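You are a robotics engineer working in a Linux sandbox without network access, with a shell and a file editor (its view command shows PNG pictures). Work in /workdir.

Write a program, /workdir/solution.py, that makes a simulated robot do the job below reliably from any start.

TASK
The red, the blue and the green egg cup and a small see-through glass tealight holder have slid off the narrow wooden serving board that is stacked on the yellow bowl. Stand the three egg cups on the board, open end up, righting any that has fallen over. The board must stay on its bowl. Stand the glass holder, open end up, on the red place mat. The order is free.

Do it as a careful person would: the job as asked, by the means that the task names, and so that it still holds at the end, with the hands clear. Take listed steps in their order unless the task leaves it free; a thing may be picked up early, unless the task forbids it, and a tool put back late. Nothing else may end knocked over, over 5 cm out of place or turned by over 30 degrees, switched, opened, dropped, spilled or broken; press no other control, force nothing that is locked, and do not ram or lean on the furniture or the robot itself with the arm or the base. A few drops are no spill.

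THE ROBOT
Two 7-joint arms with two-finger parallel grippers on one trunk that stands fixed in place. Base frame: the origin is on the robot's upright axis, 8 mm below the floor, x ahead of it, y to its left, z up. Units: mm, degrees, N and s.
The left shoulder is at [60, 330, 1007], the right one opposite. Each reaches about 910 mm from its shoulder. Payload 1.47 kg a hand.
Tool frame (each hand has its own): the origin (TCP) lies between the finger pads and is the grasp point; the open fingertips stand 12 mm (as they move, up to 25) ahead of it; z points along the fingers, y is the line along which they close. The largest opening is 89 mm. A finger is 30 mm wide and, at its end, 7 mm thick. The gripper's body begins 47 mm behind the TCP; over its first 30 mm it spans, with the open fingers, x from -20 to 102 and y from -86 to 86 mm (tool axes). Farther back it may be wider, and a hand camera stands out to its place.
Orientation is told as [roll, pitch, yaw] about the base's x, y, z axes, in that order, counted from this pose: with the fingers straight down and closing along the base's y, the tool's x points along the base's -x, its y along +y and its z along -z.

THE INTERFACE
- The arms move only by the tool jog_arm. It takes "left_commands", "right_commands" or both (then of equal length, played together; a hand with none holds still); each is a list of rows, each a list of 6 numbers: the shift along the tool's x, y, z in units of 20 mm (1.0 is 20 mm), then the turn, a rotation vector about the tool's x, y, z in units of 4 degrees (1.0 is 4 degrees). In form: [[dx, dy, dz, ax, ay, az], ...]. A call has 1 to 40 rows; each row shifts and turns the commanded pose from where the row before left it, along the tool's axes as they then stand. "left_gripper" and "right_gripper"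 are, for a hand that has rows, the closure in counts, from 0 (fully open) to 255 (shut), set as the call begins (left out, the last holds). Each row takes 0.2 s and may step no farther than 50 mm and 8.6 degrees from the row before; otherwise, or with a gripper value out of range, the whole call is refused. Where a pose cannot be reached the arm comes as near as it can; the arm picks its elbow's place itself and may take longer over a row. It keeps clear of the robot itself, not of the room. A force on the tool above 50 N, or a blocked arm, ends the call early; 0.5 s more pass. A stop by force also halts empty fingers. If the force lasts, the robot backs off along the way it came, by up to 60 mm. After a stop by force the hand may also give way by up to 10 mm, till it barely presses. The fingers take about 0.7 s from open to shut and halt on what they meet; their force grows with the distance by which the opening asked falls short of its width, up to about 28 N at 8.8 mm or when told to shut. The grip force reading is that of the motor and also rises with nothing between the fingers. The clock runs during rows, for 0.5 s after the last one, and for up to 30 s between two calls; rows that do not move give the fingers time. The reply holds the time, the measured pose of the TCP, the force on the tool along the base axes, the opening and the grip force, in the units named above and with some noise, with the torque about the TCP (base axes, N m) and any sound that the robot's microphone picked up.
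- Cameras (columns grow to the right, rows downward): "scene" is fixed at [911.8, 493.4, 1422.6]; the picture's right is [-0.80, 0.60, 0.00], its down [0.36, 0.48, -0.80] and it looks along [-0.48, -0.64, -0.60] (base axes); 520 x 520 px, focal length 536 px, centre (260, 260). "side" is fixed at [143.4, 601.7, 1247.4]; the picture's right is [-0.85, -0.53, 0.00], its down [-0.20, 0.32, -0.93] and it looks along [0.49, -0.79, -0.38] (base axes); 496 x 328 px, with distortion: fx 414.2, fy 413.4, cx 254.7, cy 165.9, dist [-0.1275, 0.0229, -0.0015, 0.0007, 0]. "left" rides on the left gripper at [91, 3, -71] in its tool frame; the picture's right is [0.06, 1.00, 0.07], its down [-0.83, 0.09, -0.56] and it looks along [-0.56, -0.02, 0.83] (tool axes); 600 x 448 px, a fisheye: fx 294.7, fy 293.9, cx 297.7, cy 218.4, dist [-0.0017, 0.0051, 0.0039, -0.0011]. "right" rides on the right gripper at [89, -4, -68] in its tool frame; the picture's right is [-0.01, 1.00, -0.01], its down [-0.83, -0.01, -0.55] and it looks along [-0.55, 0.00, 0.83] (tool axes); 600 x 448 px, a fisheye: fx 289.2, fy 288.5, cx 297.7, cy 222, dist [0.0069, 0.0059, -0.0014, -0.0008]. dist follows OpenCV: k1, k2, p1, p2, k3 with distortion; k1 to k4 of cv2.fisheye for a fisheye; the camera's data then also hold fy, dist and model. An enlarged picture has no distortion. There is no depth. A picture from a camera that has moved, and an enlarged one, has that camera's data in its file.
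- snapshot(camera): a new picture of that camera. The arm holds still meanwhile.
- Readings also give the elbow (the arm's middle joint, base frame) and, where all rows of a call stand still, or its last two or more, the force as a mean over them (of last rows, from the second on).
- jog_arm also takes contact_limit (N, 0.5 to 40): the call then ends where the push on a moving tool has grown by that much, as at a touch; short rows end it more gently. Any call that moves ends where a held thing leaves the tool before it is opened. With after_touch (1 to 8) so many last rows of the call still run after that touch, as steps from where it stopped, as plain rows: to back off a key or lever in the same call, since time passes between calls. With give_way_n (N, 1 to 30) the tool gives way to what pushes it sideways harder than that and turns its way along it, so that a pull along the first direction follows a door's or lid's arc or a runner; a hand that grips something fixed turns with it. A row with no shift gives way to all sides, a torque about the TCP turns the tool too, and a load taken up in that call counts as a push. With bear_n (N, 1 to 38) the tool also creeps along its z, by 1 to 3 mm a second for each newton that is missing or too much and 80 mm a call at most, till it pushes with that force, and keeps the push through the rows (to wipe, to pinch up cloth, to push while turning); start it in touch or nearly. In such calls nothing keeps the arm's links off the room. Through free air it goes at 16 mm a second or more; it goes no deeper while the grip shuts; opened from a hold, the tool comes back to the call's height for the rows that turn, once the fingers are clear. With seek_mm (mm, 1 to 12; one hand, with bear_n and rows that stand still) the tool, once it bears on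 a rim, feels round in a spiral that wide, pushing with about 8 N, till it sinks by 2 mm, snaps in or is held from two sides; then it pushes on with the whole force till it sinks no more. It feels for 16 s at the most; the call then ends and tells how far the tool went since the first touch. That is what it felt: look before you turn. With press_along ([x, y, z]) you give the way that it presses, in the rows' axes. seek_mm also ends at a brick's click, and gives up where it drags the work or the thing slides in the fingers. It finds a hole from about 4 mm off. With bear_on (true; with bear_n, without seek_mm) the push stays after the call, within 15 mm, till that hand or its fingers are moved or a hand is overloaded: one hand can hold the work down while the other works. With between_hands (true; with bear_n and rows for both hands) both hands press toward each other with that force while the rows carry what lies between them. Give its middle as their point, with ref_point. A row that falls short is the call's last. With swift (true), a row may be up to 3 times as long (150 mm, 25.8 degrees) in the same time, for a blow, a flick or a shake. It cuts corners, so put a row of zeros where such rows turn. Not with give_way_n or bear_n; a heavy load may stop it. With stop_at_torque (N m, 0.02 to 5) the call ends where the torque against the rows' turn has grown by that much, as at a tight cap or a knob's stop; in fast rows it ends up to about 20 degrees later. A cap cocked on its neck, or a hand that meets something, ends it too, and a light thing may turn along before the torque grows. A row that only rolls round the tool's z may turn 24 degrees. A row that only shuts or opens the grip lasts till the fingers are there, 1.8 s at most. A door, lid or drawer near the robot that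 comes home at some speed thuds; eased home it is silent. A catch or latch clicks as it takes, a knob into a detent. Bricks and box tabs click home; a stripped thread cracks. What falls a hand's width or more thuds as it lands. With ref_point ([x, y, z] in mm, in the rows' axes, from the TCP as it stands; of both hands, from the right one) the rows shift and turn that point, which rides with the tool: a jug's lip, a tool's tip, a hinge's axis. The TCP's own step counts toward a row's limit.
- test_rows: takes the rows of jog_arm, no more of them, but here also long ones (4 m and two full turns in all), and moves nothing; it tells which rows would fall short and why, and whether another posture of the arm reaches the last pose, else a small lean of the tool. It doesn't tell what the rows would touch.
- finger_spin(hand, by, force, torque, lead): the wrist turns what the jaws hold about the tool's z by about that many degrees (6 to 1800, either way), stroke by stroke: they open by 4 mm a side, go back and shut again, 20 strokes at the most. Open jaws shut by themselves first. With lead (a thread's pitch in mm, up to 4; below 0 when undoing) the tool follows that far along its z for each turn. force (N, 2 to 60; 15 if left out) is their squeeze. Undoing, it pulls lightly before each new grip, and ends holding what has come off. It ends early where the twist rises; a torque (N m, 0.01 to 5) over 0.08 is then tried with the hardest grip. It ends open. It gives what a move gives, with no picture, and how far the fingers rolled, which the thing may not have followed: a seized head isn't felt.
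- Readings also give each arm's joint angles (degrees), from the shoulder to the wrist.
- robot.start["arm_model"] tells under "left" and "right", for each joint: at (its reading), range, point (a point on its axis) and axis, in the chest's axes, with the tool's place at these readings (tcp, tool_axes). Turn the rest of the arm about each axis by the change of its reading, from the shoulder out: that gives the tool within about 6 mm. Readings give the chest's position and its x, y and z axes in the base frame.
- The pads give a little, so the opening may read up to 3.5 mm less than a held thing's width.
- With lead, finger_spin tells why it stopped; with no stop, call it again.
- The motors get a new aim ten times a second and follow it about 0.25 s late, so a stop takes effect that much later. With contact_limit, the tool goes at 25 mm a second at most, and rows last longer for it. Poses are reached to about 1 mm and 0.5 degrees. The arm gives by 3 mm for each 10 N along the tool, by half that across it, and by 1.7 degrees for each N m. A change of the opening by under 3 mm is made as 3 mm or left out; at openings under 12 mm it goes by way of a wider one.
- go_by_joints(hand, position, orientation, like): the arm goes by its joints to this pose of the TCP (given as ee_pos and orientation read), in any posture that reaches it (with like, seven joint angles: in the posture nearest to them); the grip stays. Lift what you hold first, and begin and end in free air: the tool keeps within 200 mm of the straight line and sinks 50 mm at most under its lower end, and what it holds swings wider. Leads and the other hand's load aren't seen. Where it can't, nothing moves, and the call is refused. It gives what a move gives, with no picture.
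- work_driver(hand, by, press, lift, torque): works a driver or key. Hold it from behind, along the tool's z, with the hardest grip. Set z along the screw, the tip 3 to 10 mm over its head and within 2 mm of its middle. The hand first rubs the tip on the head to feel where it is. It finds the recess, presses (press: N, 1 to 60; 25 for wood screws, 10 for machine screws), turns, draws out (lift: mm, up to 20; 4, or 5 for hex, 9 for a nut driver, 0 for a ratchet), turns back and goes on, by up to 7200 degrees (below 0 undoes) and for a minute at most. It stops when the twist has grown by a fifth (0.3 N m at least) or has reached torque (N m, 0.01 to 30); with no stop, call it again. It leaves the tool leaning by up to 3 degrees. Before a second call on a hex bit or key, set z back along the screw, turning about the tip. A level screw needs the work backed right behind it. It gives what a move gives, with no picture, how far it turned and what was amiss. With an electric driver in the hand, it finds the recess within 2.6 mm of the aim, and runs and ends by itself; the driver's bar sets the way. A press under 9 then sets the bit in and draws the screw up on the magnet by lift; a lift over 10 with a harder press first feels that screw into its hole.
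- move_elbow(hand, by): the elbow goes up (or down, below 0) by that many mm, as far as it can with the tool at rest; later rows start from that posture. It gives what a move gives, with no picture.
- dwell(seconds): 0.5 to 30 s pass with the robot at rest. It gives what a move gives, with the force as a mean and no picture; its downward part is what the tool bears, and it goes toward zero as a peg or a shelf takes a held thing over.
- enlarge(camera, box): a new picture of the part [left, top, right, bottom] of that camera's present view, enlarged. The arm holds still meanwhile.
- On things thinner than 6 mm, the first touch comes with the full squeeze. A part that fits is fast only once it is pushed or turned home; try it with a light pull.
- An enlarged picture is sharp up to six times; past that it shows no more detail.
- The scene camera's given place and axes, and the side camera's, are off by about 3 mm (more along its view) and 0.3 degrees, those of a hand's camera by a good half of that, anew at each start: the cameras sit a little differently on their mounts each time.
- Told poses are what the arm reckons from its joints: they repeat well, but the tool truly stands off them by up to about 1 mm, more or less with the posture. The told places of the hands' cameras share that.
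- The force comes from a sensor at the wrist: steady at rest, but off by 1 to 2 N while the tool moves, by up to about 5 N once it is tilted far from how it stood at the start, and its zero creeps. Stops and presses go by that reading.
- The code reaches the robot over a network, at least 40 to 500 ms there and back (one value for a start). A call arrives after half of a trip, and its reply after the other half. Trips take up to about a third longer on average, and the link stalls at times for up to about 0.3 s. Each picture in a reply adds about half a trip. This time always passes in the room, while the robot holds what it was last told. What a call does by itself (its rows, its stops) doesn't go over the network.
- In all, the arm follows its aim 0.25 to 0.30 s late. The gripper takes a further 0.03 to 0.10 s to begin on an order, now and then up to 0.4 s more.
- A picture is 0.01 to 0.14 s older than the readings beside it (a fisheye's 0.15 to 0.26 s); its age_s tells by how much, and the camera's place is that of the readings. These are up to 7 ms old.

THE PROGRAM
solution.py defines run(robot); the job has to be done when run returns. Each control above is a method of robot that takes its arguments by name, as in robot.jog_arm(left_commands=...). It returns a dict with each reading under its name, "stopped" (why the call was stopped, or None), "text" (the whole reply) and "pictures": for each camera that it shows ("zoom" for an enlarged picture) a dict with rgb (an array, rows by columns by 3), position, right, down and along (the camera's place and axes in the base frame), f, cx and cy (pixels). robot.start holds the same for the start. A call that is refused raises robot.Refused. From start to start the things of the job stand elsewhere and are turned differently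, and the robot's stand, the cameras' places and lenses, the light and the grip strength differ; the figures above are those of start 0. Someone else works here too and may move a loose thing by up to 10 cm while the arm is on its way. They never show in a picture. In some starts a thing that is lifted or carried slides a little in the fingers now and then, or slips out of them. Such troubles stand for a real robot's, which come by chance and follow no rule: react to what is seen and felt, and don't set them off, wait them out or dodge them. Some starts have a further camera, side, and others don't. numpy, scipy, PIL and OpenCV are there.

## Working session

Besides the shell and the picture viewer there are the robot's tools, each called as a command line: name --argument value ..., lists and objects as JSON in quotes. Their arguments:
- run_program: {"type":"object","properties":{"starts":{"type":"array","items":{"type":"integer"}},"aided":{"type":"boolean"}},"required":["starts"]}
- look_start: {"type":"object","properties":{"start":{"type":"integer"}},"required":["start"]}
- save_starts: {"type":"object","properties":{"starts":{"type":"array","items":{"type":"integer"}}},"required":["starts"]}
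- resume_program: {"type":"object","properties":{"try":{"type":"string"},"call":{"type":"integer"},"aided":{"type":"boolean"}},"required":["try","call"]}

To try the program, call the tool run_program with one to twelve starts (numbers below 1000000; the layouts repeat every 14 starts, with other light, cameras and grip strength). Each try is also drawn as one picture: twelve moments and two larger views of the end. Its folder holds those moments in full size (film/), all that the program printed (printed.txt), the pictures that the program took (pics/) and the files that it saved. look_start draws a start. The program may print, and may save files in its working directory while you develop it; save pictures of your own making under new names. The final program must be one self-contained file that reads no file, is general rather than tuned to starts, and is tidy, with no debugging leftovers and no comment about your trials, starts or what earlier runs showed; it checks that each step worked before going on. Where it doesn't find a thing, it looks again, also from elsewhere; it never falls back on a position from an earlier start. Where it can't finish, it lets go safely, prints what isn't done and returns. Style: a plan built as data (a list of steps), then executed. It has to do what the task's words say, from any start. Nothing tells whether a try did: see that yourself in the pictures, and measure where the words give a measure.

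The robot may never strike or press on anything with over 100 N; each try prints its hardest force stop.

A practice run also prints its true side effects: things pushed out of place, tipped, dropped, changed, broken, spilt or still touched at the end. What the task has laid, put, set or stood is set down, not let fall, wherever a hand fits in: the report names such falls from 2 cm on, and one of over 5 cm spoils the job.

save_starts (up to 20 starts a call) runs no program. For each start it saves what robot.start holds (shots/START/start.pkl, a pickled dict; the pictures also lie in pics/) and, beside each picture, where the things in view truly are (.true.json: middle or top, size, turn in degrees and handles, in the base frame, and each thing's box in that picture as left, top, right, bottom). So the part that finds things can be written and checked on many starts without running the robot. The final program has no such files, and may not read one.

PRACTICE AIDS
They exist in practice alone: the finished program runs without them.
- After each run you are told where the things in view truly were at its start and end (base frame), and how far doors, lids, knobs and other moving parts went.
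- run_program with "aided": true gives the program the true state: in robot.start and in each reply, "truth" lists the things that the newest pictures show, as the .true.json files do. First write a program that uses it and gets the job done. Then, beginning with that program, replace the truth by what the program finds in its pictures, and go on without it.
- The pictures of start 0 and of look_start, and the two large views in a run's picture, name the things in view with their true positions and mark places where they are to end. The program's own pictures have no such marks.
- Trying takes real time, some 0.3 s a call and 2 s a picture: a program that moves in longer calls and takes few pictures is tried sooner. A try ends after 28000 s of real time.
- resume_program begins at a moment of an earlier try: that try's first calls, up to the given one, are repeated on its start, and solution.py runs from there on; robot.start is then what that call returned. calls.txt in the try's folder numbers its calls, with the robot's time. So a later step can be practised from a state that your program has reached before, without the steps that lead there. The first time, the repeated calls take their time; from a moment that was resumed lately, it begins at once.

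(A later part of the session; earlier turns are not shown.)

```bash
cd /workdir && ls runs/037_start815/pics | grep png | tr '\n' ' '; grep -n "^def \|^class \|^    def " solution.py
```

```text
000_left.png 000_right.png 000_scene.png 000_side.png 004_right.png 006_right.png 009_right.png 011_right.png 015_left.png 018_left.png 020_left.png 023_left.png 037_zoom.png 041_zoom.png 045_zoom.png 058_zoom.png 063_zoom.png 067_zoom.png 071_zoom.png 076_zoom.png 080_zoom.png 086_zoom.png 090_zoom.png 093_zoom.png 097_zoom.png 102_zoom.png 105_zoom.png 106_left.png 108_zoom.png 114_zoom.png 117_zoom.png 121_zoom.png 125_zoom.png 129_zoom.png 133_zoom.png 139_zoom.png 142_zoom.png 145_zoom.png 149_zoom.png 153_zoom.png 157_zoom.png 162_zoom.png 166_zoom.png 169_zoom.png 172_zoom.png 177_zoom.png 180_zoom.png 186_zoom.png 189_zoom.png 192_zoom.png 196_zoom.png 200_zoom.png 203_zoom.png 209_zoom.png 212_zoom.png 215_zoom.png 219_zoom.png 223_zoom.png 226_zoom.png 232_zoom.png 236_zoom.png 240_zoom.png 244_right.png 246_right.png 248_right.png 250_right.png 253_left.png 255_left.png 257_left.png 259_left.png 263_zoom.png 266_zoom.png 269_zoom.png 273_zoom.png 277_zoom.png 278_left.png 279_zoom.png 284_zoom.png 287_right.png 289_right.png 291_right.png 294_right.png 296_left.png 298_left.png 300_left.png 302_left.png 23:class Pose(namedtuple("Pose", "p R")):
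26:    def shifted(self, offset):
29:    def to_base(self, points):
32:    def to_tool(self, points):
35:    def travel_to(self, other):
40:def norm(v):
44:def unit(v):
49:def wrap(angle):
53:def level(heading):
58:def heading_of(v):
62:def angle_between(a, b):
66:def rotation(vector):
70:def swing(a, b):
78:def tool_axes(lean, heading):
83:def lean_and_heading(axes):
88:def plane_grid(origin, first, second, rows, columns):
93:def ramp(value, low, high):
97:def maximise(score, start, steps, effort=400):
106:def circle(radius, height=0.0, count=24):
122:def fingertip(opening):
127:def block(xs, ys, zs):
131:def prism(outline, half_width):
138:def hand_parts(opening):
156:def surface_points(corners, spacing):
167:def hand_points(opening):
179:def camera_pose(picture):
184:class View:
187:    def __init__(self, picture, mount, opening):
202:    def pixels(self):
206:    def logs(self):
210:    def dark_lines(self):
217:    def _stretch(self, angle):
220:    def project(self, points):
230:    def rays(self, pixels):
241:    def on_plane(self, pixels, height):
245:    def cover(self, bodies):
253:    def sample(self, image, points):
279:def work_grid(height, cell=MAP_CELL):
285:def read_map(cells, points, floor=0.0):
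293:class Vessel:
301:    def radius(self):
305:    def half_height(self):
309:    def tilt(self):
313:    def axes(self):
321:    def rings(self, count=16):
325:    def resting_on(self, height):
328:    def carried_to(self, pose):
332:    def distance(self, points):
349:class Slab:
357:    def frame(self):
361:    def corners(self):
364:    def margin(self, points):
368:    def distance(self, points):
375:class Scene:
387:    def clutter_distance(self):
392:    def raised(self, by):
399:    def solids(self, ignore):
402:    def distances(self, points, ignore=None):
407:    def distance(self, points, ignore=None):
410:    def hidden(self, points, eye, ignore):
415:    def over_board(self, thing):
418:    def floor_under(self, thing):
426:    def in_place(self, name):
437:def mean_over(views, images, points, least=2.0):
446:def edge_field(views, grid, least=4):
457:def find_rings(views, radius, heights, count):
472:def peaks(scores, places, count, apart):
484:def edge_strength(views, points, normals):
495:def find_board(views, rim):
502:    def edges_along(heading):
508:    def best_pair(profile, shortest, longest, off_centre):
520:    def outline_strength(q):
530:def fit_bowl(views, rim):
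538:def redness(logs):
542:def table_colour(view, bowl, table):
554:def largest(mask):
559:def depth_inside(mask):
563:def find_mat(views, colours, table):
570:    def fitted(heading):
580:def find_table_top(views, bowl, table):
592:def backgrounds(views, colours, table, mat, top):
609:def map_clutter(views, plains, table, board, top):
633:def tints(logs, background):
642:def glazed(tint, vividness):
647:class Patch:
650:    def __init__(self, view, thing, cell, hidden=None, margin=32):
663:    def project(self, points):
667:    def edge_support(self, thing):
684:    def looks_into(self, thing):
688:    def inside(self, loop):
691:    def along(self, loop, shown=None):
703:class CupPatch(Patch):
706:    def __init__(self, view, cup, cell, hidden=None, margin=32):
722:    def silhouette(self, rings):
729:    def support(self, rings):
733:def clearest(patches):
737:def outlined(patches, thing):
742:def support(patches, cup, by_edges=False):
747:def likeness(patches, cup):
759:def refine_cup(patches, cup, floor, resize=False, by_edges=False, effort=250):
761:    def varied(q):
767:    def score(q):
777:def fit_cup(patches, cup, floor, by_edges=False):
793:def lying_axis(thing, heading):
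799:def settled(thing, floor):
809:def fit_cup_at(views, scene, name, place):
823:def find_cup(views, colours, scene, name):
846:def rim_darkness(views, glass):
852:def mirrored(patch, glass):
863:def fit_glass(views, scene, glass, any_way_up):
868:    def score(trial):
871:    def varied(start, q):
874:    def refined(start):
885:def glass_rims(views, colours, scene):
898:def glints(views, scene):
911:def find_glass(views, colours, scene):
921:def refit_load(scene, view, held):
925:    def slid(q):
928:    def score(q):
942:def refit(scene, thing, views, any_way_up):
960:def shifted_on_board(scene, cup, views):
968:def read_scene(views, table=None):
1007:class Setback(Exception):
1011:class Arm:
1014:    def __init__(self, robot, hand):
1023:    def pose(self):
1029:    def opening(self):
1032:    def bearing(self, point):
1035:    def posture(self, pose):
1042:    def strain(self, pose):
1051:    def raised(self, pose, height):
1059:    def between(self, start, end, step, turn):
1071:    def trace(self, waypoints, step, turn):
1074:    def rows(self, waypoints, step, turn=ROW_TURN):
1080:    def ask(self, control, **arguments):
1086:    def can_follow(self, waypoints):
1096:    def jog(self, rows, opening=None, **options):
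1106:    def move(self, waypoints, step=40.0, leeway=6.0, **options):
1114:    def set_opening(self, opening):
1117:    def sink_to_touch(self, expected, lowest):
1125:    def unwind(self):
1131:    def untangle(self):
1139:    def aim(self, eye, target, roll=0.0):
1147:    def snapshot(self):
1150:    def zoom(self, centre, radius=62.0):
1182:def tilted(heading, tilt, roll=0.0):
1187:def hand_depth(axes, opening):
1192:def way_from(pose, offsets):
1196:def retreats(pose):
1202:def crowding(gap):
1206:def cheapest(options, evaluate):
1219:def seating(thing, axis, spots):
1224:    def depth_in_pad(offsets):
1242:def about_to_slip(held, gripped):
1248:def holds(thing, axes, floor):
1269:def resting_tilts(held):
1278:class Planner:
1281:    def __init__(self, scene, arm, name=None):
1284:    def hand_gaps(self, pose, opening, ignore=None):
1291:    def hand_gap(self, pose, opening, ignore=None):
1294:    def load_gaps(self, pose, held):
1297:    def all_gaps(self, pose, opening, held):
1306:    def route(self, start, end, opening, held=None):
1343:    def best_way(self, pose, ways, gap_at):
1351:    def empty_way(self, pose, opening):
1355:    def room_for(self, pose, held, width, aside=None):
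1372:    def free_spots(self):
1383:    def goals(self):
1397:    def righting_cost(self, place, degrees):
1405:    def detour_cost(self, place, axis):
1411:    def set_downs(self, held, width, near=None, to_goal=True):
1439:    def grasps(self, thing):
1473:    def viewpoints(self, thing, earlier):
1509:class Job:
1512:    def __init__(self, robot):
1526:    def plan(self):
1540:    def recovery(self):
1545:    def left_to_do(self):
1549:    def turn_of(self, name):
1559:    def rest(self):
1571:    def arms_by_reach(self, place):
1574:    def call_on(self, place, second_choice=False):
1582:    def choose(self, planner, options, poses_of, opening, held=None):
1591:    def back_out(self):
1598:    def survey(self):
1611:    def take_stock(self, views):
1618:    def visit(self, thing, earlier):
1624:    def search(self, name):
1637:    def feel_table(self):
1656:    def inspect(self, name):
1668:    def locate(self, thing, views, any_way_up=False):
1677:    def holds_load(self):
1680:    def check_load(self):
1684:    def pick(self, name):
1712:    def look_at_load(self):
1721:    def carry(self, to_goal):
1735:    def check_board(self):
1746:    def land(self, to_goal):
1765:    def put(self, name, to_goal=True):
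1778:    def release(self, grip):
1783:    def put_aside(self):
1787:    def let_go(self):
1800:def execute(steps):
1811:def run(robot):
```

```bash
cd /workdir && sed -n 1160,1825p solution.py
```

```text
# A grasp or a set-down: the tool's pose, the opening that clears the thing, the offsets that lead the
# empty and the laden hand away from that pose, the thing in the tool frame, and its width in the grip.
Grip = namedtuple("Grip", "pose opening empty_way laden_way held width")

STAND_OFF = 64.0
LIFT = 30.0
TABLE_HOVER = 47.0  # low, yet a load that slides down the pads does not drag on the mat
BOARD_HOVER = 54.0  # clears a standing cup
ROUTE_GAP = 20.0
LEAST_GAP = 2.0
FLOOR_GAP = 3.0
TILTS = np.array([0, 10, -10, 20, -20, 30, -28, -35, 40, 52, 60, 65, 69]) * DEG
GRIP_SPOTS = np.array(list(itertools.product(np.arange(-24, 25, 2.0), np.arange(-6, 41, 2.0))))
CRUISING_HEIGHTS = (60, 80, 110, 140, 165, 190, 220, 260, 310, 370)
BENDS = np.vstack([circle(90.0, count=12), circle(170.0, count=16)])  # for a load to go round things, not over them
# Costs of places along the board, by their distance from the bowl's middle toward the arm's side.
BOARD_SLOTS = {-55: 0.0, 0: 0.9, 55: 1.8, -68: 3.5, 68: 3.5, -28: 4.0, 28: 4.0, -84: 4.5, 84: 4.5, -100: 5.0, 100: 5.0}
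# Costs of setting a thing on the table to grip it anew, by its tilt there in degrees.
DETOURS = {0: 6.0, 86.5: 11.0, -86.5: 11.0, 180: 18.0}


def tilted(heading, tilt, roll=0.0):
    """Tool axes with the camera toward heading and the fingers tilted toward it."""
    return rotation(roll * level(heading)) @ tool_axes(-tilt * level(heading + 90 * DEG), heading)


def hand_depth(axes, opening):
    """How far the hand reaches below its TCP."""
    return -min((points @ axes[2]).min() for points in hand_points(round(opening)))


def way_from(pose, offsets):
    return [pose.shifted(offset) for offset in offsets]


def retreats(pose):
    """Straight ways out of a pose that keep to the plane between the pads."""
    back, closing = -pose.R[:, 2], pose.R[:, 1]
    return [[STAND_OFF * unit(way - closing * (way @ closing))] for way in (back, UP, back * (1, 1, 0.3))]


def crowding(gap):
    return 8 * math.exp((LEAST_GAP - gap) / 4) if gap >= LEAST_GAP else math.inf


def cheapest(options, evaluate):
    """Yield (cost, result) in rising order, evaluating no more of the (base cost, option) pairs than needed."""
    ready = []
    for base, option in sorted((o for o in options if o[0] < math.inf), key=lambda o: o[0]) + [(math.inf, None)]:
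        ready.sort(key=lambda entry: -entry[0])
        while ready and ready[-1][0] <= base + 0.2 + 0.04 * len(ready):
            yield ready.pop()
        if option is not None:
            extra, result = evaluate(*option)
            if extra < math.inf:
                ready.append((base + extra, result))


def seating(thing, axis, spots):
    """For the thing with this axis at each of these (x, z) spots between the pads: how far inside the pads' edge
    its best contact lies, how far its contacts do on average, and how wide it is there."""
    tip = fingertip(2 * thing.radius)

    def depth_in_pad(offsets):
        x, z = np.moveaxis(spots[:, None] + offsets, 2, 0)
        return np.minimum(PAD_HALF_WIDTH - abs(x), np.minimum(tip - z, z - tip + PAD_LENGTH))

    if abs(axis[1]) > 0.7:
        seat = depth_in_pad(0.0)[:, 0] + 6
        return seat, seat, np.full(len(spots), 2 * thing.half_height)
    heights = np.linspace(-thing.half_height, thing.half_height, 22)
    radii = np.interp(heights, thing.outline[:, 1], thing.outline[:, 0])
    depths = depth_in_pad(heights[:, None] * axis[::2])
    widest = np.where(depths > -3, radii, 0).max(1)
    band = radii > widest[:, None] - 0.9
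    purchase, seat = np.where(band, depths, -1).max(1), (band * depths).sum(1) / band.sum(1)
    on_foot = widest < thing.radius - 1
    purchase[on_foot] = np.where(widest[on_foot] == radii[0], np.minimum(depths[on_foot, 0], 7), -1)
    return purchase, np.where(on_foot, purchase, seat), 2 * widest


def about_to_slip(held, gripped):
    """Whether a load has slid from where it was gripped to the very edge of the pads."""
    purchase, _, _ = seating(held, held.axis, held.centre[None, ::2])
    return norm(held.centre - gripped.centre) > 7 and purchase[0] < 2.5


def holds(thing, axes, floor):
    """Good ways to have the thing between the pads with the tool so turned: (cost, held, width)."""
    axis = thing.axis @ axes
    aligned = unit(axis * ((0, 1, 0) if abs(axis[1]) > 0.7 else (1, 0, 1)))
    tip = fingertip(2 * thing.radius)
    purchase, seat, widths = seating(thing, aligned, GRIP_SPOTS)
    rise = -GRIP_SPOTS @ axes[2, ::2]
    spare = thing.centre[2] + rise - hand_depth(axes, 2 * thing.radius) - floor
    back = GRIP_SPOTS[:, 1] + ((thing.rings() - thing.centre) @ axes[:, 2]).min()
    cost = (0.25 * np.maximum(0, 10 - purchase) + 0.2 * np.maximum(0, 14 - seat) + 0.03 * norm(GRIP_SPOTS - (0, 14))
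            + 0.5 * np.maximum(0, 5.5 - spare) + (angle_between(axis, aligned) / (9 * DEG)) ** 2)
    cost[(purchase < 3) | (spare < FLOOR_GAP) | (back < max(-38, tip - 30 - thing.radius))] = math.inf
    # Besides the firmest hold, offer some that keep the hand farther off, for tight places.
    sideways, outward = GRIP_SPOTS.T
    biases = [0.0, 0.36 * outward, 0.36 * outward - 0.6 * rise]
    if abs(axis[1]) > 0.7:
        biases += [0.6 * outward] + [0.15 * outward + side * sideways for side in (0.2, -0.2)]
    return [(cost[i], replace(thing, centre=np.insert(GRIP_SPOTS[i], 1, 0), axis=aligned), widths[i])
            for i in {(cost - bias).argmin() for bias in biases} if cost[i] < math.inf]


def resting_tilts(held):
    """The tool tilts at which the held thing can be set down, each with the thing's own tilt in degrees."""
    if abs(held.axis[1]) > 0.7:
        return [(0.0, 86.5), (20 * DEG, 86.5)]
    upright = math.atan2(held.axis[0], -held.axis[2])
    options = [(wrap(upright + lean * DEG), lean) for lean in DETOURS]
    return [(tilt, lean) for tilt, lean in options if -42 * DEG < tilt < 73 * DEG]


class Planner:
    """Chooses what one arm does in a scene, by how much room each choice leaves."""

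    def __init__(self, scene, arm, name=None):
        self.scene, self.arm, self.name = scene, arm, name

    def hand_gaps(self, pose, opening, ignore=None):
        """How far the hand and the forearm stay from each obstacle."""
        wrist = self.arm.posture(pose)[0]
        arm = wrist + np.array([[0], [90]]) * unit(self.arm.shoulder + 150 * UP - wrist)
        gaps = self.scene.distances(np.vstack([arm, pose.to_base(np.vstack(hand_points(round(opening))))]), ignore)
        return np.minimum(gaps[:, :2].min(1) - 70, gaps[:, 2:].min(1))

    def hand_gap(self, pose, opening, ignore=None):
        return self.hand_gaps(pose, opening, ignore).min()

    def load_gaps(self, pose, held):
        return self.scene.distances(held.carried_to(pose).rings().reshape(-1, 3), held.name).min(1)

    def all_gaps(self, pose, opening, held):
        """The gaps from the hand and from its load to each obstacle, and to the table, which needs half the room."""
        lowest = pose.p[2] - hand_depth(pose.R, opening)
        if held is None:
            return np.append(self.hand_gaps(pose, opening), 2 * (lowest - self.scene.table))
        lowest = min(lowest, held.carried_to(pose).rings()[..., 2].min())
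        return np.hstack([self.hand_gaps(pose, opening, held.name), self.load_gaps(pose, held),
                          2 * (lowest - self.scene.table)])

    def route(self, start, end, opening, held=None):
        """Waypoints of a low path to end that keeps its distance, or None. A load is kept lower still."""
        ends = [(pose, self.all_gaps(pose, opening, held)) for pose in (start, end)]

        def risk(pose):
            """An obstacle that is near at an end of the path may be as near only round that end."""
            gaps = self.all_gaps(pose, opening, held)
            excused = np.min([near - 3 + 0.3 * max(pose.travel_to(place) - 25, 0) for place, near in ends], 0)
            return crowding(gaps[gaps < np.minimum(excused, ROUTE_GAP)].min(initial=math.inf) / 2 + 1) / 2

        def evaluate(*path):
            waypoints = [b for a, b in zip(path, path[1:]) if a.travel_to(b) > 0] or [end]
            return sum(map(risk, self.arm.trace([path[0]] + waypoints, 14, 6 * DEG))), waypoints

        def shaft(pose):
            """A place at or beside the pose from which the hand can rise."""
            sides = [pose.shifted(side) for side in circle(40.0, count=8)]
            options = [(0.0, (pose,))] + [(1.5 + 0.1 * self.arm.strain(side), (side,)) for side in sides]
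            rated = cheapest(options, lambda foot: (evaluate(pose, foot, foot.shifted(140 * UP))[0], foot))
            return next(rated, (None, pose))[1]

        first, last = shaft(start), shaft(end)
        paths, lowest = ([], max(start.p[2], end.p[2])) if held else ([(0.0, (start, end))], 0.0)
        for height in sorted({max(self.scene.table + rise, lowest) for rise in CRUISING_HEIGHTS}):
            up, down = (self.arm.raised(pose, height) for pose in (first, last))
            cost = (height - self.scene.table) / (60 if held else 300)
            paths.append((cost, (start, first, up, down, last, end)))
            for turning_place in (up.p, down.p) if held else ():
                turn = [Pose(turning_place, up.R), Pose(turning_place, down.R)]
                if all(self.arm.strain(pose) < math.inf for pose in turn):
                    paths.append((cost + 0.7, (start, first, up, *turn, down, last, end)))
            for bend in way_from(up, BENDS) if held and height == lowest else ():
                extra = norm(bend.p - up.p) + norm(down.p - bend.p) - norm(down.p - up.p)
                if read_map(self.scene.top, bend.p) > 50 and self.arm.strain(bend) < math.inf:
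                    paths.append((cost + 0.25 + extra / 300, (start, first, up, bend, down, last, end)))
        return next(cheapest(paths, evaluate), (None, None))[1]

    def best_way(self, pose, ways, gap_at):
        """The cost of the best of these ways from the pose, each a list of offsets, and that way."""
        def evaluate(way):
            stops = self.arm.trace([pose] + way_from(pose, way), 12, 1)
            return crowding(min(gap_at(stop) for stop in stops)), way

        return next(cheapest([(0.3 * i, (way,)) for i, way in enumerate(ways)], evaluate), (math.inf, []))

    def empty_way(self, pose, opening):
        """The best way to draw the open fingers off what stands between them, and its cost."""
        return self.best_way(pose, retreats(pose), lambda stop: self.hand_gap(stop, opening, self.name))

    def room_for(self, pose, held, width, aside=None):
        """The cost of opening the fingers at this pose and of coming and going, and the Grip that does it.
        The load goes straight up or down, unless a direction is given in which it may be drawn aside."""
        cost, opening = min((crowding(self.hand_gap(pose, opening, self.name)) + extra, opening)
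                            for opening, extra in ((min(width + 19, FULL_OPENING), 0.0), (width + 11, 1.0)))
        empty_cost, empty = self.empty_way(pose, opening) if cost < math.inf else (cost, [])
        if not empty:
            return math.inf, None
        allowances = np.maximum(0.0, 9 - self.load_gaps(pose, held))
        hover = BOARD_HOVER if self.scene.over_board(held.carried_to(pose)) else TABLE_HOVER
        lifts = [[hover * UP]] if aside is None else [
            [LIFT * UP], [6 * UP + 12 * aside, 10 * UP + 45 * aside, LIFT * UP + 55 * aside], *retreats(pose)]
        laden_cost, laden = self.best_way(pose, lifts, lambda stop: min(self.hand_gap(stop, width, self.name),
                                                                        *self.load_gaps(stop, held) + allowances))
        return max(cost, empty_cost) + laden_cost / 2, Grip(pose, opening, empty, laden, held, width)

    @cached_property
    def free_spots(self):
        """Roomy places on the bare table, in easy reach, for setting a thing down to grip it anew."""
        scene = self.scene
        grid = work_grid(scene.table + 25, 15.0)
        room = np.minimum(scene.distance(grid, self.name), scene.distance(grid + 55 * UP, self.name))
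        inside = read_map(scene.top, grid)
        score = (np.minimum(room, 160) / 25 + np.minimum(inside, 130) / 20
                 - abs(norm((grid - self.arm.shoulder)[..., :2]) - 520) / 50 - norm(grid - scene.board.top) / 200)
        return [p - 25 * UP for p, _ in peaks((score + 20) * (room > 60) * (inside > 60), grid, 2, 80)]

    @cached_property
    def goals(self):
        """Where the thing is to stand, each place with a cost. Cups stand over the bowl, where the board can't tip."""
        scene, board = self.scene, self.scene.board
        if self.name == GLASS:
            grid = work_grid(scene.table + MAT_THICKNESS)
            score = np.minimum(scene.mat, 150) - 0.5 * np.maximum(norm((grid - self.arm.shoulder)[..., :2]), 600)
            middle = grid[scene.mat > 0.9 * scene.mat.max()].mean(0)
            score = (score + 500 - 0.1 * norm(grid - middle)) * (scene.mat > 70)
            return [(place, 1.0 * i) for i, (place, _) in enumerate(peaks(score, grid, 3, 60))]
        along = level(board.heading) * np.sign(level(board.heading) @ (0, self.arm.side, 0))
        middle = board.top + along * ((scene.bowl.centre - board.top) @ along)
        return [(middle + along * offset, cost) for offset, cost in BOARD_SLOTS.items()]

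    @lru_cache(maxsize=256)
    def righting_cost(self, place, degrees):
        """How awkward it is to take a thing from its open end when it lies at this place with that heading."""
        heading = degrees * DEG
        tcp = np.array(place) + 18 * level(heading) + 36 * UP
        poses = Pose(tcp, tilted(heading, -25 * DEG)), Pose(tcp, tilted(heading + math.pi, 65 * DEG))
        return min(12.0, *(3 * self.arm.strain(pose) + crowding(self.hand_gap(pose, FULL_OPENING, self.name) / 2 - 4)
                           for pose in poses))

    def detour_cost(self, place, axis):
        """What it adds to leave the thing on the table in this way; leaving it as it was gains nothing."""
        before = self.scene.things[self.name]
        cost = 8.0 * (norm((before.centre - place)[:2]) < 40 and before.axis @ axis > 0.9)
        return cost + (self.righting_cost(tuple(place), round(heading_of(axis) / DEG)) if abs(axis[2]) < 0.5 else 0.0)

    def set_downs(self, held, width, near=None, to_goal=True):
        """Ways to set the held thing down, best first: at its goal if it can stand there, else on the table."""
        options = []
        for tilt, lean in resting_tilts(held):
            height = -held.carried_to(Pose(np.zeros(3), tilted(0.0, tilt))).rings(32)[..., 2].min()
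            shortfall = max(0.0, hand_depth(tilted(0.0, tilt), width) + 2 - height)
            if shortfall > 12:
                continue
            for heading in self.scene.board.heading + np.arange(0, 360, 15) * DEG:
                axes = tilted(heading, tilt)
                places = [(spot, DETOURS[lean] + 0.5 * i + self.detour_cost(spot, axes @ held.axis))
< truncated lines 263-347 >
...ror, IndexError, ZeroDivisionError, cv2.error)  # from fits to pictures that show nothing usable


class Job:
    """The robot, what it knows of the table, and the actions that plans are made of."""

    def __init__(self, robot):
        self.arms = [Arm(robot, hand) for hand in HANDS]
        self.arm = None           # the arm that is away from its rest
        self.way_out = []         # waypoints that lead its hand out of a tight place
        self.grip = None          # how it holds its load
        self.scene = None
        self.felt_table = None
        self.views = []           # from the last survey
        self.close_ups = []       # of the thing that was inspected last
        self.in_doubt = True      # whether things may lie otherwise than the scene says
        self.handled = False      # whether anything was touched since the last survey
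        self.dropped = set()      # what left the fingers without being set down
        self.attempts = Counter()

    def plan(self):
        """The steps from here to the end of the job, as far as the scene is known."""
        if self.in_doubt:
            return [Step(self.survey)] if self.attempts["scene"] < 5 else []
        if self.felt_table is None and self.attempts["table"] < 3:
            return [Step(self.feel_table)]
        names = [name for name in self.left_to_do() if self.attempts[name] < MAX_ATTEMPTS]
        found = sorted((name for name in names if name in self.scene.things), key=self.turn_of)
        if found:
            return [Step(action, (name,)) for name in found for action in (self.inspect, self.pick, self.put)]
        if self.handled:
            return [Step(self.survey)]
        return [Step(self.search, (name,)) for name in names[:1]]

    def recovery(self):
        """The steps that free the hand after a setback; each is tried whether or not the last one worked."""
        self.in_doubt = True
        return [Step(self.put_aside), Step(self.let_go), Step(self.back_out)]

    def left_to_do(self):
        return [name for name in (GLASS, *CUPS)
                if self.scene is None or name in self.dropped or not self.scene.in_place(name)]

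    def turn_of(self, name):
        """The glass comes first, then cups that lean on others, then those that are easiest to take."""
        if name == GLASS:
            return -math.inf
        cup = self.scene.things[name]
        planner = Planner(self.scene, self.arms_by_reach(cup.centre)[0], name)
        return next(planner.grasps(cup), (math.inf,))[0] - 50 * (22 * DEG < cup.tilt < 70 * DEG)

    # ---- moving about

    def rest(self):
        """Bring the working arm back to its rest, high over its side of the table."""
        arm = self.arm
        if self.grip is not None:
            raise Setback(f"the {arm.hand} hand is not free")
        if arm is not None:
            end = arm.aim(*LOOKOUTS[-1] * (1, arm.side, 1))
            above = arm.pose.shifted(UP * max(end.p[2] - arm.pose.p[2], 0))
            arm.move(Planner(self.scene, arm).route(arm.pose, end, arm.opening) or [above, end], leeway=40.0)
            self.arm = None
            arm.untangle()

    def arms_by_reach(self, place):
        return sorted(self.arms, key=lambda arm: norm(arm.shoulder - place))

    def call_on(self, place, second_choice=False):
        """Make the arm that is nearer to this place the working one."""
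        arm = self.arms_by_reach(place)[second_choice]
        if arm is not self.arm:
            self.rest()
        self.arm = arm
        return arm

    def choose(self, planner, options, poses_of, opening, held=None):
        """The first option whose poses the arm can get to and go through, and the route there."""
        for _, option in itertools.islice(options, MAX_CHOICES):
            poses = poses_of(option)
            route = planner.route(self.arm.pose, poses[0], opening(option), held)
            if route and self.arm.can_follow(route + poses[1:]):
                return option, route
        raise Setback(f"the {self.arm.hand} arm finds no clear way")

    def back_out(self):
        if self.way_out:
            self.arm.move(self.way_out, 8.0)
            self.way_out = []

    # ---- looking

    def survey(self):
        """Look over the whole table with both hands' cameras, from somewhat other places each time."""
        self.attempts.update(["survey", "scene"])
        self.rest()
        self.views = []
        lookouts = LOOKOUTS + 25 * level(137.5 * DEG * self.attempts["survey"]) * (self.attempts["survey"] > 1)
        for arm in reversed(self.arms):
            arm.unwind()
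            for lookout in lookouts * (1, arm.side, 1):
                arm.move([arm.aim(*lookout)], leeway=80.0, opening=FULL_OPENING)
                self.views.append(arm.snapshot())
        self.take_stock(self.views)

    def take_stock(self, views):
        scene = read_scene(views, self.felt_table)
        if scene is None:
            raise Setback("the board on its bowl or the mat is not to be seen")
        self.scene, self.in_doubt, self.handled = scene, False, False
        self.attempts["scene"] = 0

    def visit(self, thing, earlier):
        """Bring the camera to where it sees the thing from a new side."""
        planner = Planner(self.scene, self.arm, thing.name)
        _, route = self.choose(planner, planner.viewpoints(thing, earlier), lambda pose: [pose], lambda _: FULL_OPENING)
        self.arm.move(route, opening=FULL_OPENING)

    def search(self, name):
        """Look under the board's ends and round the bowl for a thing that the survey did not show."""
        self.attempts[name] += 3
        board, views = self.scene.board, []
        for offset in ((-120, 0), (120, 0), (0, 105), (0, -105)):
            hideout = Vessel(name, board.frame.to_base(np.append(offset, 0)), UP, CUP_OUTLINE)
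            hideout = hideout.resting_on(self.scene.table)
            self.call_on(hideout.centre)
            for count in (0, 1):
                self.visit(hideout, views[len(views) - count:])
                views.append(self.arm.snapshot())
        self.take_stock(self.views + views)

    def feel_table(self):
        """Touch the bare table with the fingertips to learn its exact height."""
        self.attempts["table"] += 1
        arm = self.call_on(self.arms[0].shoulder, self.attempts["table"] == 3)
        planner = Planner(self.scene, arm)
        poses = [Pose(spot + fingertip(0) * UP, tilted(arm.bearing(spot), 0.0)) for spot in planner.free_spots]
        pose, route = self.choose(planner, enumerate(poses), lambda pose: way_from(pose, (40 * UP, -10 * UP)),
                                  lambda _: FULL_OPENING)
        arm.move(route, opening=0.0)
        arm.move([pose.shifted(16 * UP)], contact_limit=4.0)
        self.way_out = route[-1:]
        touched = arm.sink_to_touch(pose.p[2], pose.p[2] - 12)
        error = arm.pose.p[2] - pose.p[2]
        self.back_out()
        if not touched or abs(error) > 9:
            raise Setback("the touch does not agree with the pictures")
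        self.scene = self.scene.raised(error)
        self.felt_table = self.scene.table

    def inspect(self, name):
        """Look at the thing closely from two sides, to see exactly where and how it lies."""
        self.attempts[name] += 1
        scene, thing = self.scene, self.scene.things[name]
        goal = work_grid(scene.table).reshape(-1, 3)[scene.mat.argmax()] if name == GLASS else thing.centre
        self.call_on((thing.centre + goal) / 2, self.attempts[name] in (6, 9))
        self.close_ups = []
        for _ in range(2):
            self.visit(thing, self.close_ups)
            self.close_ups.append(self.arm.zoom(thing.centre))
        self.locate(thing, self.close_ups, any_way_up=True)

    def locate(self, thing, views, any_way_up=False):
        found = refit(self.scene, thing, views, any_way_up)
        if found is None:
            raise Setback(f"the {thing.name} one is not where it was expected")
        self.scene.things[thing.name] = found
        return found

    # ---- handling

    def holds_load(self):
        return self.grip is not None and self.arm.opening > self.grip.width - SQUEEZE + 4

    def check_load(self):
        if not self.holds_load():
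            raise Setback(f"the {self.grip.held.name} one is not in the fingers")

    def pick(self, name):
        """Grip the thing and lift it clear."""
        if name not in self.left_to_do():
            return
        arm, thing = self.arm, self.scene.things[name]
        planner = Planner(self.scene, arm, name)
        grip, route = self.choose(
            planner, planner.grasps(thing),
            lambda g: way_from(g.pose, [*g.empty_way[::-1], 0, *g.laden_way]), lambda g: g.opening)
        arm.move(route, opening=grip.opening)
        last_look = arm.zoom(thing.centre)
        shift = self.locate(thing, self.close_ups + [last_look] * 2).centre - thing.centre
        if norm(shift) > 8:
            raise Setback(f"the {name} one has moved")
        grip = grip._replace(pose=grip.pose.shifted(shift * (1, 1, 0)))
        self.handled, self.way_out = True, way_from(grip.pose, grip.empty_way)
        arm.move(self.way_out[::-1] + [grip.pose], 4.0, contact_limit=4.0)
        self.grip = grip
        arm.set_opening(grip.width - SQUEEZE)
        self.check_load()
        if arm.opening > grip.width + 6:
            raise Setback(f"the {name} one sits askew in the fingers")
        self.way_out = []
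        arm.move(way_from(grip.pose, grip.laden_way), 6.0)
        if about_to_slip(self.look_at_load(), grip.held):
            self.let_go()
            raise Setback(f"the {name} one slid to the fingertips and was set back")

    def look_at_load(self):
        """How the load sits in the fingers now. The glass is only felt: its goal leaves room for a slide."""
        self.check_load()
        arm, held = self.arm, self.grip.held
        if held.name != GLASS:
            held = refit_load(self.scene, arm.zoom(arm.pose.to_base(held.centre)), held)
            self.grip = self.grip._replace(held=held)
        return held

    def carry(self, to_goal):
        """Bring the load over a place where it can be set down, aiming anew when it slides on the way."""
        arm, width, held = self.arm, self.grip.width, self.grip.held
        planner = Planner(self.scene, arm, held.name)
        for _ in range(4):
            landing, route = self.choose(
                planner, planner.set_downs(held, width, arm.pose, to_goal),
                lambda g: way_from(g.pose, [*g.laden_way, 0, *g.empty_way]), lambda _: width, held)
            arm.move(route, 22.0)
            held = self.look_at_load()
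            if norm(held.centre - landing.held.centre) < 4 and angle_between(held.axis, landing.held.axis) < 9 * DEG:
                break
        return landing

    def check_board(self):
        """Make sure, with both hands' cameras, that the cups on the board stand where the scene says."""
        scene = self.scene
        cups = [scene.things[name] for name in CUPS if name != self.grip.held.name and scene.in_place(name)]
        if cups:
            middle = scene.board.top + 20 * UP
            views = [arm.snapshot() if arm is self.arm else arm.zoom(middle, 170) for arm in self.arms]
            for cup in cups:
                if shifted_on_board(scene, cup, views):
                    raise Setback(f"the {cup.name} one has moved on the board")

    def land(self, to_goal):
        """Lower the load until it touches at the expected height, or twice at the same height above that."""
        arm, errors = self.arm, []
        for _ in range(3):
            landing = self.carry(to_goal)
            hover, height = arm.pose, landing.pose.p[2]
            on_board = self.scene.over_board(landing.held.carried_to(landing.pose))
            if on_board:
                self.check_board()
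            touched = arm.sink_to_touch(height, height - (13 if on_board else 28))
            self.check_load()
            error = arm.pose.p[2] - height
            repeated = any(abs(error - other) < 2 for other in errors) and (error < 25 or not on_board)
            if touched and (error < 8 or repeated):
                return landing
            errors.append(error)
            arm.move([hover], 6.0)
        raise Setback(f"the {landing.held.name} one finds no footing")

    def put(self, name, to_goal=True):
        """Set the load down: at its goal, or on the table if it has to be gripped anew."""
        if self.grip is None:
            return
        arm, landing = self.arm, self.land(to_goal)
        thing = self.grip.held.carried_to(arm.pose)
        self.release(landing)
        self.dropped.discard(name)
        self.scene.things[name] = thing = settled(thing, self.scene.floor_under(thing))
        self.back_out()
        if norm(self.locate(thing, [arm.zoom(thing.centre)]).centre - thing.centre) > 20:
            raise Setback(f"the {name} one did not stay where it was put")

    def release(self, grip):
        self.way_out = way_from(self.arm.pose, grip.empty_way)
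        self.arm.set_opening(max(grip.opening, self.arm.opening + 10))
        self.grip = None

    def put_aside(self):
        if self.holds_load() and not self.way_out:
            self.put(self.grip.held.name, to_goal=False)

    def let_go(self):
        """Open the fingers; a load that is still in the air is first lowered until it touches."""
        if self.holds_load() and not self.way_out:
            lowest = self.grip.held.carried_to(self.arm.pose).rings()[..., 2].min()
            height = self.arm.pose.p[2] - lowest + self.scene.table
            self.arm.sink_to_touch(height, height - 40)
        if self.grip is not None:
            if not self.holds_load():
                self.dropped.add(self.grip.held.name)
            _, way = Planner(self.scene, self.arm, self.grip.held.name).empty_way(self.arm.pose, self.grip.opening)
            self.release(self.grip._replace(empty_way=way))


def execute(steps):
    """Carry out the steps in order; False if one of them met with a setback."""
    try:
        for step in steps:
            step.action(*step.things)
    except (Setback, *UNREADABLE) as setback:
        print(f"Setback: {setback}.")
        return False
    return True


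def run(robot):
    job = Job(robot)
    for _ in range(MAX_ROUNDS):
        steps = job.plan()
        if not steps:
            break
        if not execute(steps):
            for step in job.recovery():
                execute([step])
    execute([Step(job.rest)])
    if job.in_doubt or job.handled:
        print("Not done: the last look over the table, which would confirm how things stand.")
    for name in job.left_to_do():
        print("Not done:", "the glass holder does not stand on the mat." if name == GLASS
              else f"the {name} egg cup does not stand on the board.")
```

```bash
cd /workdir && python3 - <<'E'
import cv2,glob,numpy as np,os
fs=[f for f in sorted(glob.glob('runs/037_start815/pics/*_zoom.png')) if int(os.path.basename(f)[:3])>=80]
ims=[]
for f in fs:
    im=cv2.resize(cv2.imread(f),(200,200)); cv2.putText(im,os.path.basename(f)[:3],(3,15),0,0.5,(0,255,0),1); ims.append(im)
while len(ims)%8: ims.append(np.zeros_like(ims[0]))
cv2.imwrite('view/b.png',np.vstack([np.hstack(ims[i:i+8]) for i in range(0,len(ims),8)]))
E
```

```text
(no output)
```

View /workdir/view/b.png

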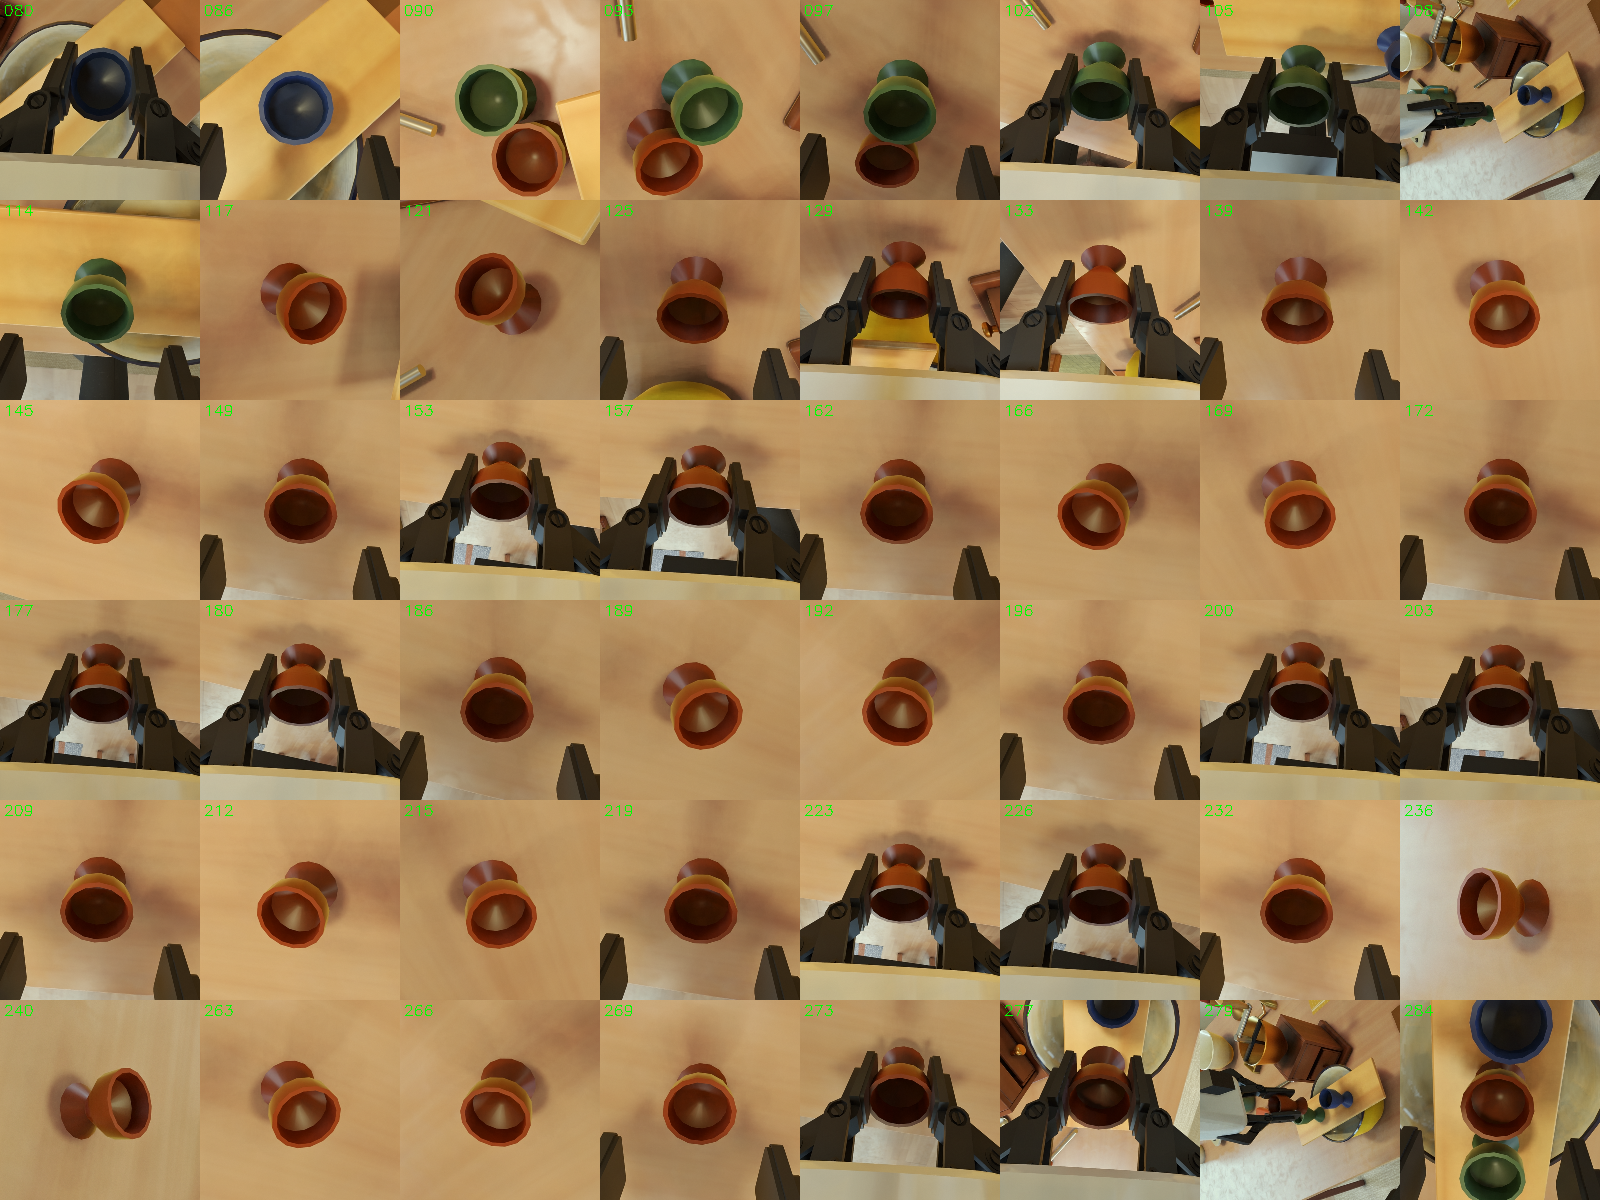

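```bash
cd /workdir && sed -n 1408,1508p solution.py; cat dev/build.sh; cat dev/debug.py | head -120
```

```text
        cost = 8.0 * (norm((before.centre - place)[:2]) < 40 and before.axis @ axis > 0.9)
        return cost + (self.righting_cost(tuple(place), round(heading_of(axis) / DEG)) if abs(axis[2]) < 0.5 else 0.0)

    def set_downs(self, held, width, near=None, to_goal=True):
        """Ways to set the held thing down, best first: at its goal if it can stand there, else on the table."""
        options = []
        for tilt, lean in resting_tilts(held):
            height = -held.carried_to(Pose(np.zeros(3), tilted(0.0, tilt))).rings(32)[..., 2].min()
            shortfall = max(0.0, hand_depth(tilted(0.0, tilt), width) + 2 - height)
            if shortfall > 12:
                continue
            for heading in self.scene.board.heading + np.arange(0, 360, 15) * DEG:
                axes = tilted(heading, tilt)
                places = [(spot, DETOURS[lean] + 0.5 * i + self.detour_cost(spot, axes @ held.axis))
                          for i, spot in enumerate(self.free_spots)]
                for place, cost in places + (self.goals if to_goal and lean == 0 else []):
                    pose = Pose(place - (axes @ held.centre) * (1, 1, 0) + (height + 1.05 * shortfall) * UP, axes)
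                    cost += self.arm.strain(pose) + 0.5 * (tilt / (45 * DEG)) ** 2 + 1.5 * shortfall
                    if near is not None and cost < math.inf:
                        cost += 0.15 * abs(self.arm.posture(pose)[1] - self.arm.posture(near)[1])
                    options.append((cost, (pose,)))

        def evaluate(pose):
            others = [t for t in self.scene.things.values() if t.name != self.name]
            rings = held.carried_to(pose).rings().reshape(-1, 3)
            if any(other.distance(rings).min() < 5 for other in others):
                return math.inf, None
            return self.room_for(pose, held, width)

        return cheapest(options, evaluate)

    def grasps(self, thing):
        """Ways to take the thing up, best first, counting in what can then be done with it."""
        floor = self.scene.floor_under(thing) or thing.rings()[..., 2].min()
        if abs(thing.axis[2]) > 0.99:
            turns = [(heading, 0.0) for heading in np.arange(0, 360, 10) * DEG]
        else:
            sides = (0, 90, 180, 270) if abs(thing.axis[2]) < 0.2 else (0, 180)
            turns = [(heading_of(thing.axis) + (side + skew) * DEG, roll * DEG)
                     for side in sides for skew in (0, -14, 14) for roll in (0, -12, 12, -24, 24)]
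        options = []
        for (heading, roll), tilt in itertools.product(turns, TILTS):
            axes = tilted(heading, tilt, roll)
            if self.arm.strain(Pose(thing.centre - 20 * axes[:, 2], axes)) == math.inf:
                continue
            for cost, held, width in holds(thing, axes, floor):
                pose = Pose(thing.centre - axes @ held.centre, axes)
                later = min((DETOURS[lean] if lean else 0.0 for _, lean in resting_tilts(held)), default=math.inf)
                cost += self.arm.strain(pose) + 0.7 * (tilt / (45 * DEG)) ** 2 + (roll / (24 * DEG)) ** 2
                options.append((cost + later, (pose, held, width, later)))
        around = circle(1.0, count=16)
        room = self.scene.distance(thing.centre + 30 * around + thing.half_height * UP, self.name)
        outlooks = {}

        def evaluate(pose, held, width, later):
            cost, grip = self.room_for(pose, held, width, around[room.argmax()])
            if cost == math.inf:
                return cost, None
            key = (*(held.centre / 6).round(), *(held.axis * 12).round())
            if key not in outlooks:
                outlooks[key] = next(self.set_downs(held, width), (math.inf, None))[0]
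            return cost + outlooks[key] - later, grip

        return cheapest(options, evaluate)

    def viewpoints(self, thing, earlier):
        """Poses that show the thing from another side than the earlier views did, best first."""
        here, options = self.arm.pose, []
        for rise, heading in itertools.product(np.array([25, 40, 55, 70]) * DEG, np.arange(0, 360, 30) * DEG):
            toward = level(heading) * math.cos(rise) + UP * math.sin(rise)
            apart = min((angle_between(toward, view.position - thing.centre) for view in earlier), default=math.pi)
            cost = 6 * max(0.0, 55 * DEG - apart) + 2 * abs(rise - (70 if thing.name == GLASS else 50) * DEG)
            for roll in np.arange(-135, 180, 45) * DEG:
                pose = self.arm.aim(thing.centre + 290 * toward, thing.centre, roll)
                effort = (norm(pose.p - here.p) / 400 + norm(pose.R - here.R).sum() / 4
                          + 0.8 * angle_between(pose.R[:, 2], -UP) ** 2)
                if pose.R[2, 2] < -0.35:
                    options.append((cost + effort + self.arm.strain(pose), (pose,)))

        def evaluate(pose):
            hidden = self.scene.hidden(thing.rings(8), pose.to_base(self.arm.camera.p), thing.name).mean()
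            low = pose.p[2] - hand_depth(pose.R, FULL_OPENING) - self.scene.table
            return 8 * hidden + crowding(min(self.hand_gap(pose, FULL_OPENING), low - 40) - 30), pose

        return cheapest(options, evaluate)


# ---------------------------------------------------------------- the job

Step = namedtuple("Step", "action things", defaults=[()])

# Where the left camera stands and looks in a survey; the right one mirrors it. The arm rests at the last.
LOOKOUTS = np.array([((480, 170, 1190), (520, 150, 750)), ((740, 140, 1180), (680, 120, 750)),
                     ((760, 440, 1180), (660, 330, 750)), ((480, 540, 1180), (520, 400, 750))], float)
SQUEEZE = 14.0
MAX_ROUNDS = 40
MAX_ATTEMPTS = 10
MAX_CHOICES = 25
UNREADABLE = (ValueError, IndexError, ZeroDivisionError, cv2.error)  # from fits to pictures that show nothing usable


#!/bin/sh
cd /workdir && cat src/*.py "$@" | python3 -c "import sys; open('solution.py','w').write(sys.stdin.read().rstrip()+'\n')" && python3 -m py_compile solution.py && rm -rf __pycache__


import pickle as _pk, time as _tm, traceback as _tb
np.set_printoptions(precision=1, suppress=True, linewidth=200, floatmode='fixed')
_LOG=[]; _T={}; _REC=[]
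def _log(*a): _LOG.append(' '.join(str(x) for x in a))
class _Spy:
    def __init__(s, r): s.r=r; s.start=r.start; s.Refused=r.Refused; s.n=0; s.t=0
    def __getattr__(s, k):
        def f(**kw):
            out=getattr(s.r,k)(**kw); s.n+=1; s.t=out.get('time',s.t)
            if 'truth' in out and out.get('pictures'): _T['now']=out['truth']
            if k=='test_rows' and 'fall short' in out['text']: _log('   short:',out['text'][:160].replace('\n',' '))
            if k=='jog_arm':
                h='left' if 'left_commands' in kw else 'right'
                if h+'_gripper' in kw and not np.any(kw[h+'_commands']) and _T['job'].grip and _T['step'][0]=='pick': _log('    gripped',out[h+'_gripper_width'],out[h+'_contact_force'],out[h+'_joint angles'])
                if out['stopped']: _log('   #%d stop:'%s.n,str(out['stopped'])[:90],out[h+'_ee_pos'],out[h+'_contact_force'],out[h+'_gripper_width'])
                if 'short' in out['text'] or 'reach' in out['text']: _log('   #%d'%s.n,[l for l in out['text'].split('\n') if 'short' in l or 'reach' in l],out[h+'_joint angles'])
                for line in out['text'].split('\n'):
                    if 'sound' in line.lower() or 'heard' in line.lower(): _log('   #%d'%s.n,line[:150])
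            return out
        return f
def _true(th):
    c=[t for t in _T.get('now',[]) if t['name']==('tealight holder' if th.name==GLASS else 'egg cup')]
    if not c: return ''
    t=min(c,key=lambda t:norm(th.centre-t['centre'])); return 'err %s tilt %s'%(th.centre-t['centre'],t.get('tilt'))
def _desc(g):
    R=g.pose.R; return 'p%s h%.0f t%.0f r%.0f w%.0f+%.0f held%s %s'%(g.pose.p,lean_and_heading(R)[1]/DEG,math.atan2(R[2,0],-R[2,2])/DEG,math.asin(R[2,1])/DEG,g.width,g.opening-g.width,g.held.centre,g.held.axis)
_vinit=View.__init__
def _vi(self,picture,mount,opening):
    _vinit(self,picture,mount,opening); p=dict(picture); p['rgb']=cv2.imencode('.jpg',p['rgb'],[1,97,cv2.IMWRITE_JPEG_SAMPLING_FACTOR,cv2.IMWRITE_JPEG_SAMPLING_FACTOR_444])[1]; j=_T.get('job')
    self.id=len(_REC)
    _REC.append(dict(kind='view',pic=p,mount=tuple(mount),opening=opening,truth=_T.get('now'),step=_T.get('step'),call=_T['spy'].n,
       held=j and j.grip and (j.grip.held.name,j.grip.held.centre,j.grip.held.axis),
       things=j and j.scene and {k:(t.centre,t.axis) for k,t in j.scene.things.items()},
       scene=j and j.scene and (j.scene.table,(j.scene.board.top,j.scene.board.heading,j.scene.board.length,j.scene.board.width),j.scene.bowl.centre)))
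View.__init__=_vi
def _wrap(name):
    f=getattr(Job,name)
    def g(self,*a,**k):
        _T['job']=self; t0=_tm.process_time()
        top=name not in ('choose','locate','release','take_stock','look_at_load','check_board')
        if top: _T['step']=(name,)+a; _log('#%d t%.0f'%(_T['spy'].n,_T['spy'].t),name,*a)
        try: r=f(self,*a,**k)
        except Exception as e:
            if not isinstance(e,Setback): _log(_tb.format_exc())
            if top: _log('  SETBACK',e,*((self.arm.pose.p,self.arm.opening,self.arm.reading[self.arm.hand+'_joint angles']) if self.arm else ()))
            raise
        if name=='choose' and isinstance(r[0],Grip): _log('   ',_desc(r[0]),'gap%.1f'%a[0].hand_gap(r[0].pose,r[0].opening,a[0].name),'top%.0f'%(max(p.p[2] for p in r[1])-self.scene.table),'cpu%.0f'%(_tm.process_time()-t0))
        if name=='locate': _log('    at',r.centre,'tilt%.0f'%(r.tilt/DEG),_true(r))
        if name=='look_at_load' and r.name!=GLASS: _log('    load',r.centre,r.axis,'tilt%.0f'%(r.carried_to(self.arm.pose).tilt/DEG),_true(r.carried_to(self.arm.pose)))
        if name=='release': _log('    release dz %.1f'%(self.arm.pose.p[2]-a[0].pose.p[2]))
        if name=='check_board' and _T.get('shift'): _log('    board',*_T.pop('shift'))
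        if name=='pick' and self.grip: _log('    opening',self.arm.opening)
        if name=='feel_table': _log('    table %.1f'%self.felt_table,[t['foot_top_z'][0] for t in _T.get('now',[]) if t['name']=='egg cup'][:1])
        if name=='take_stock': _log('    table %.1f board'%self.scene.table,self.scene.board.top,'%.1f'%(self.scene.board.heading/DEG),*['| %s %s %.0f'%(n,t.centre.round().astype(int),t.tilt/DEG) for n,t in self.scene.things.items()],'cpu%.0f'%(_tm.process_time()-t0))
        return r
    setattr(Job,name,g)
for _n in ('survey','search','feel_table','inspect','pick','put','recover','choose','locate','release','take_stock','look_at_load','check_board'):
    if hasattr(Job,_n): _wrap(_n)
_sob=shifted_on_board
def shifted_on_board(scene,cup,views):
    patches=[CupPatch(v,cup,1.6,margin=120) for v in views]
    _T.setdefault('shift',[]).append('%s %s'%(cup.name,['%.2f'%support([p],cup) for p in patches]))
    return _sob(scene,cup,views)
_run=run
def run(robot):
    _T['spy']=_Spy(robot)
    try: _run(_T['spy'])
    except Exception: print(_tb.format_exc()[-700:]); _log(_tb.format_exc())
    _log('end #%d t%.0f cpu%.0f'%(_T['spy'].n,_T['spy'].t,_tm.process_time()))
    open('log.txt','w').write('\n'.join(_LOG)+'\n'); _pk.dump(_REC,open('rec.pkl','wb'))
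```

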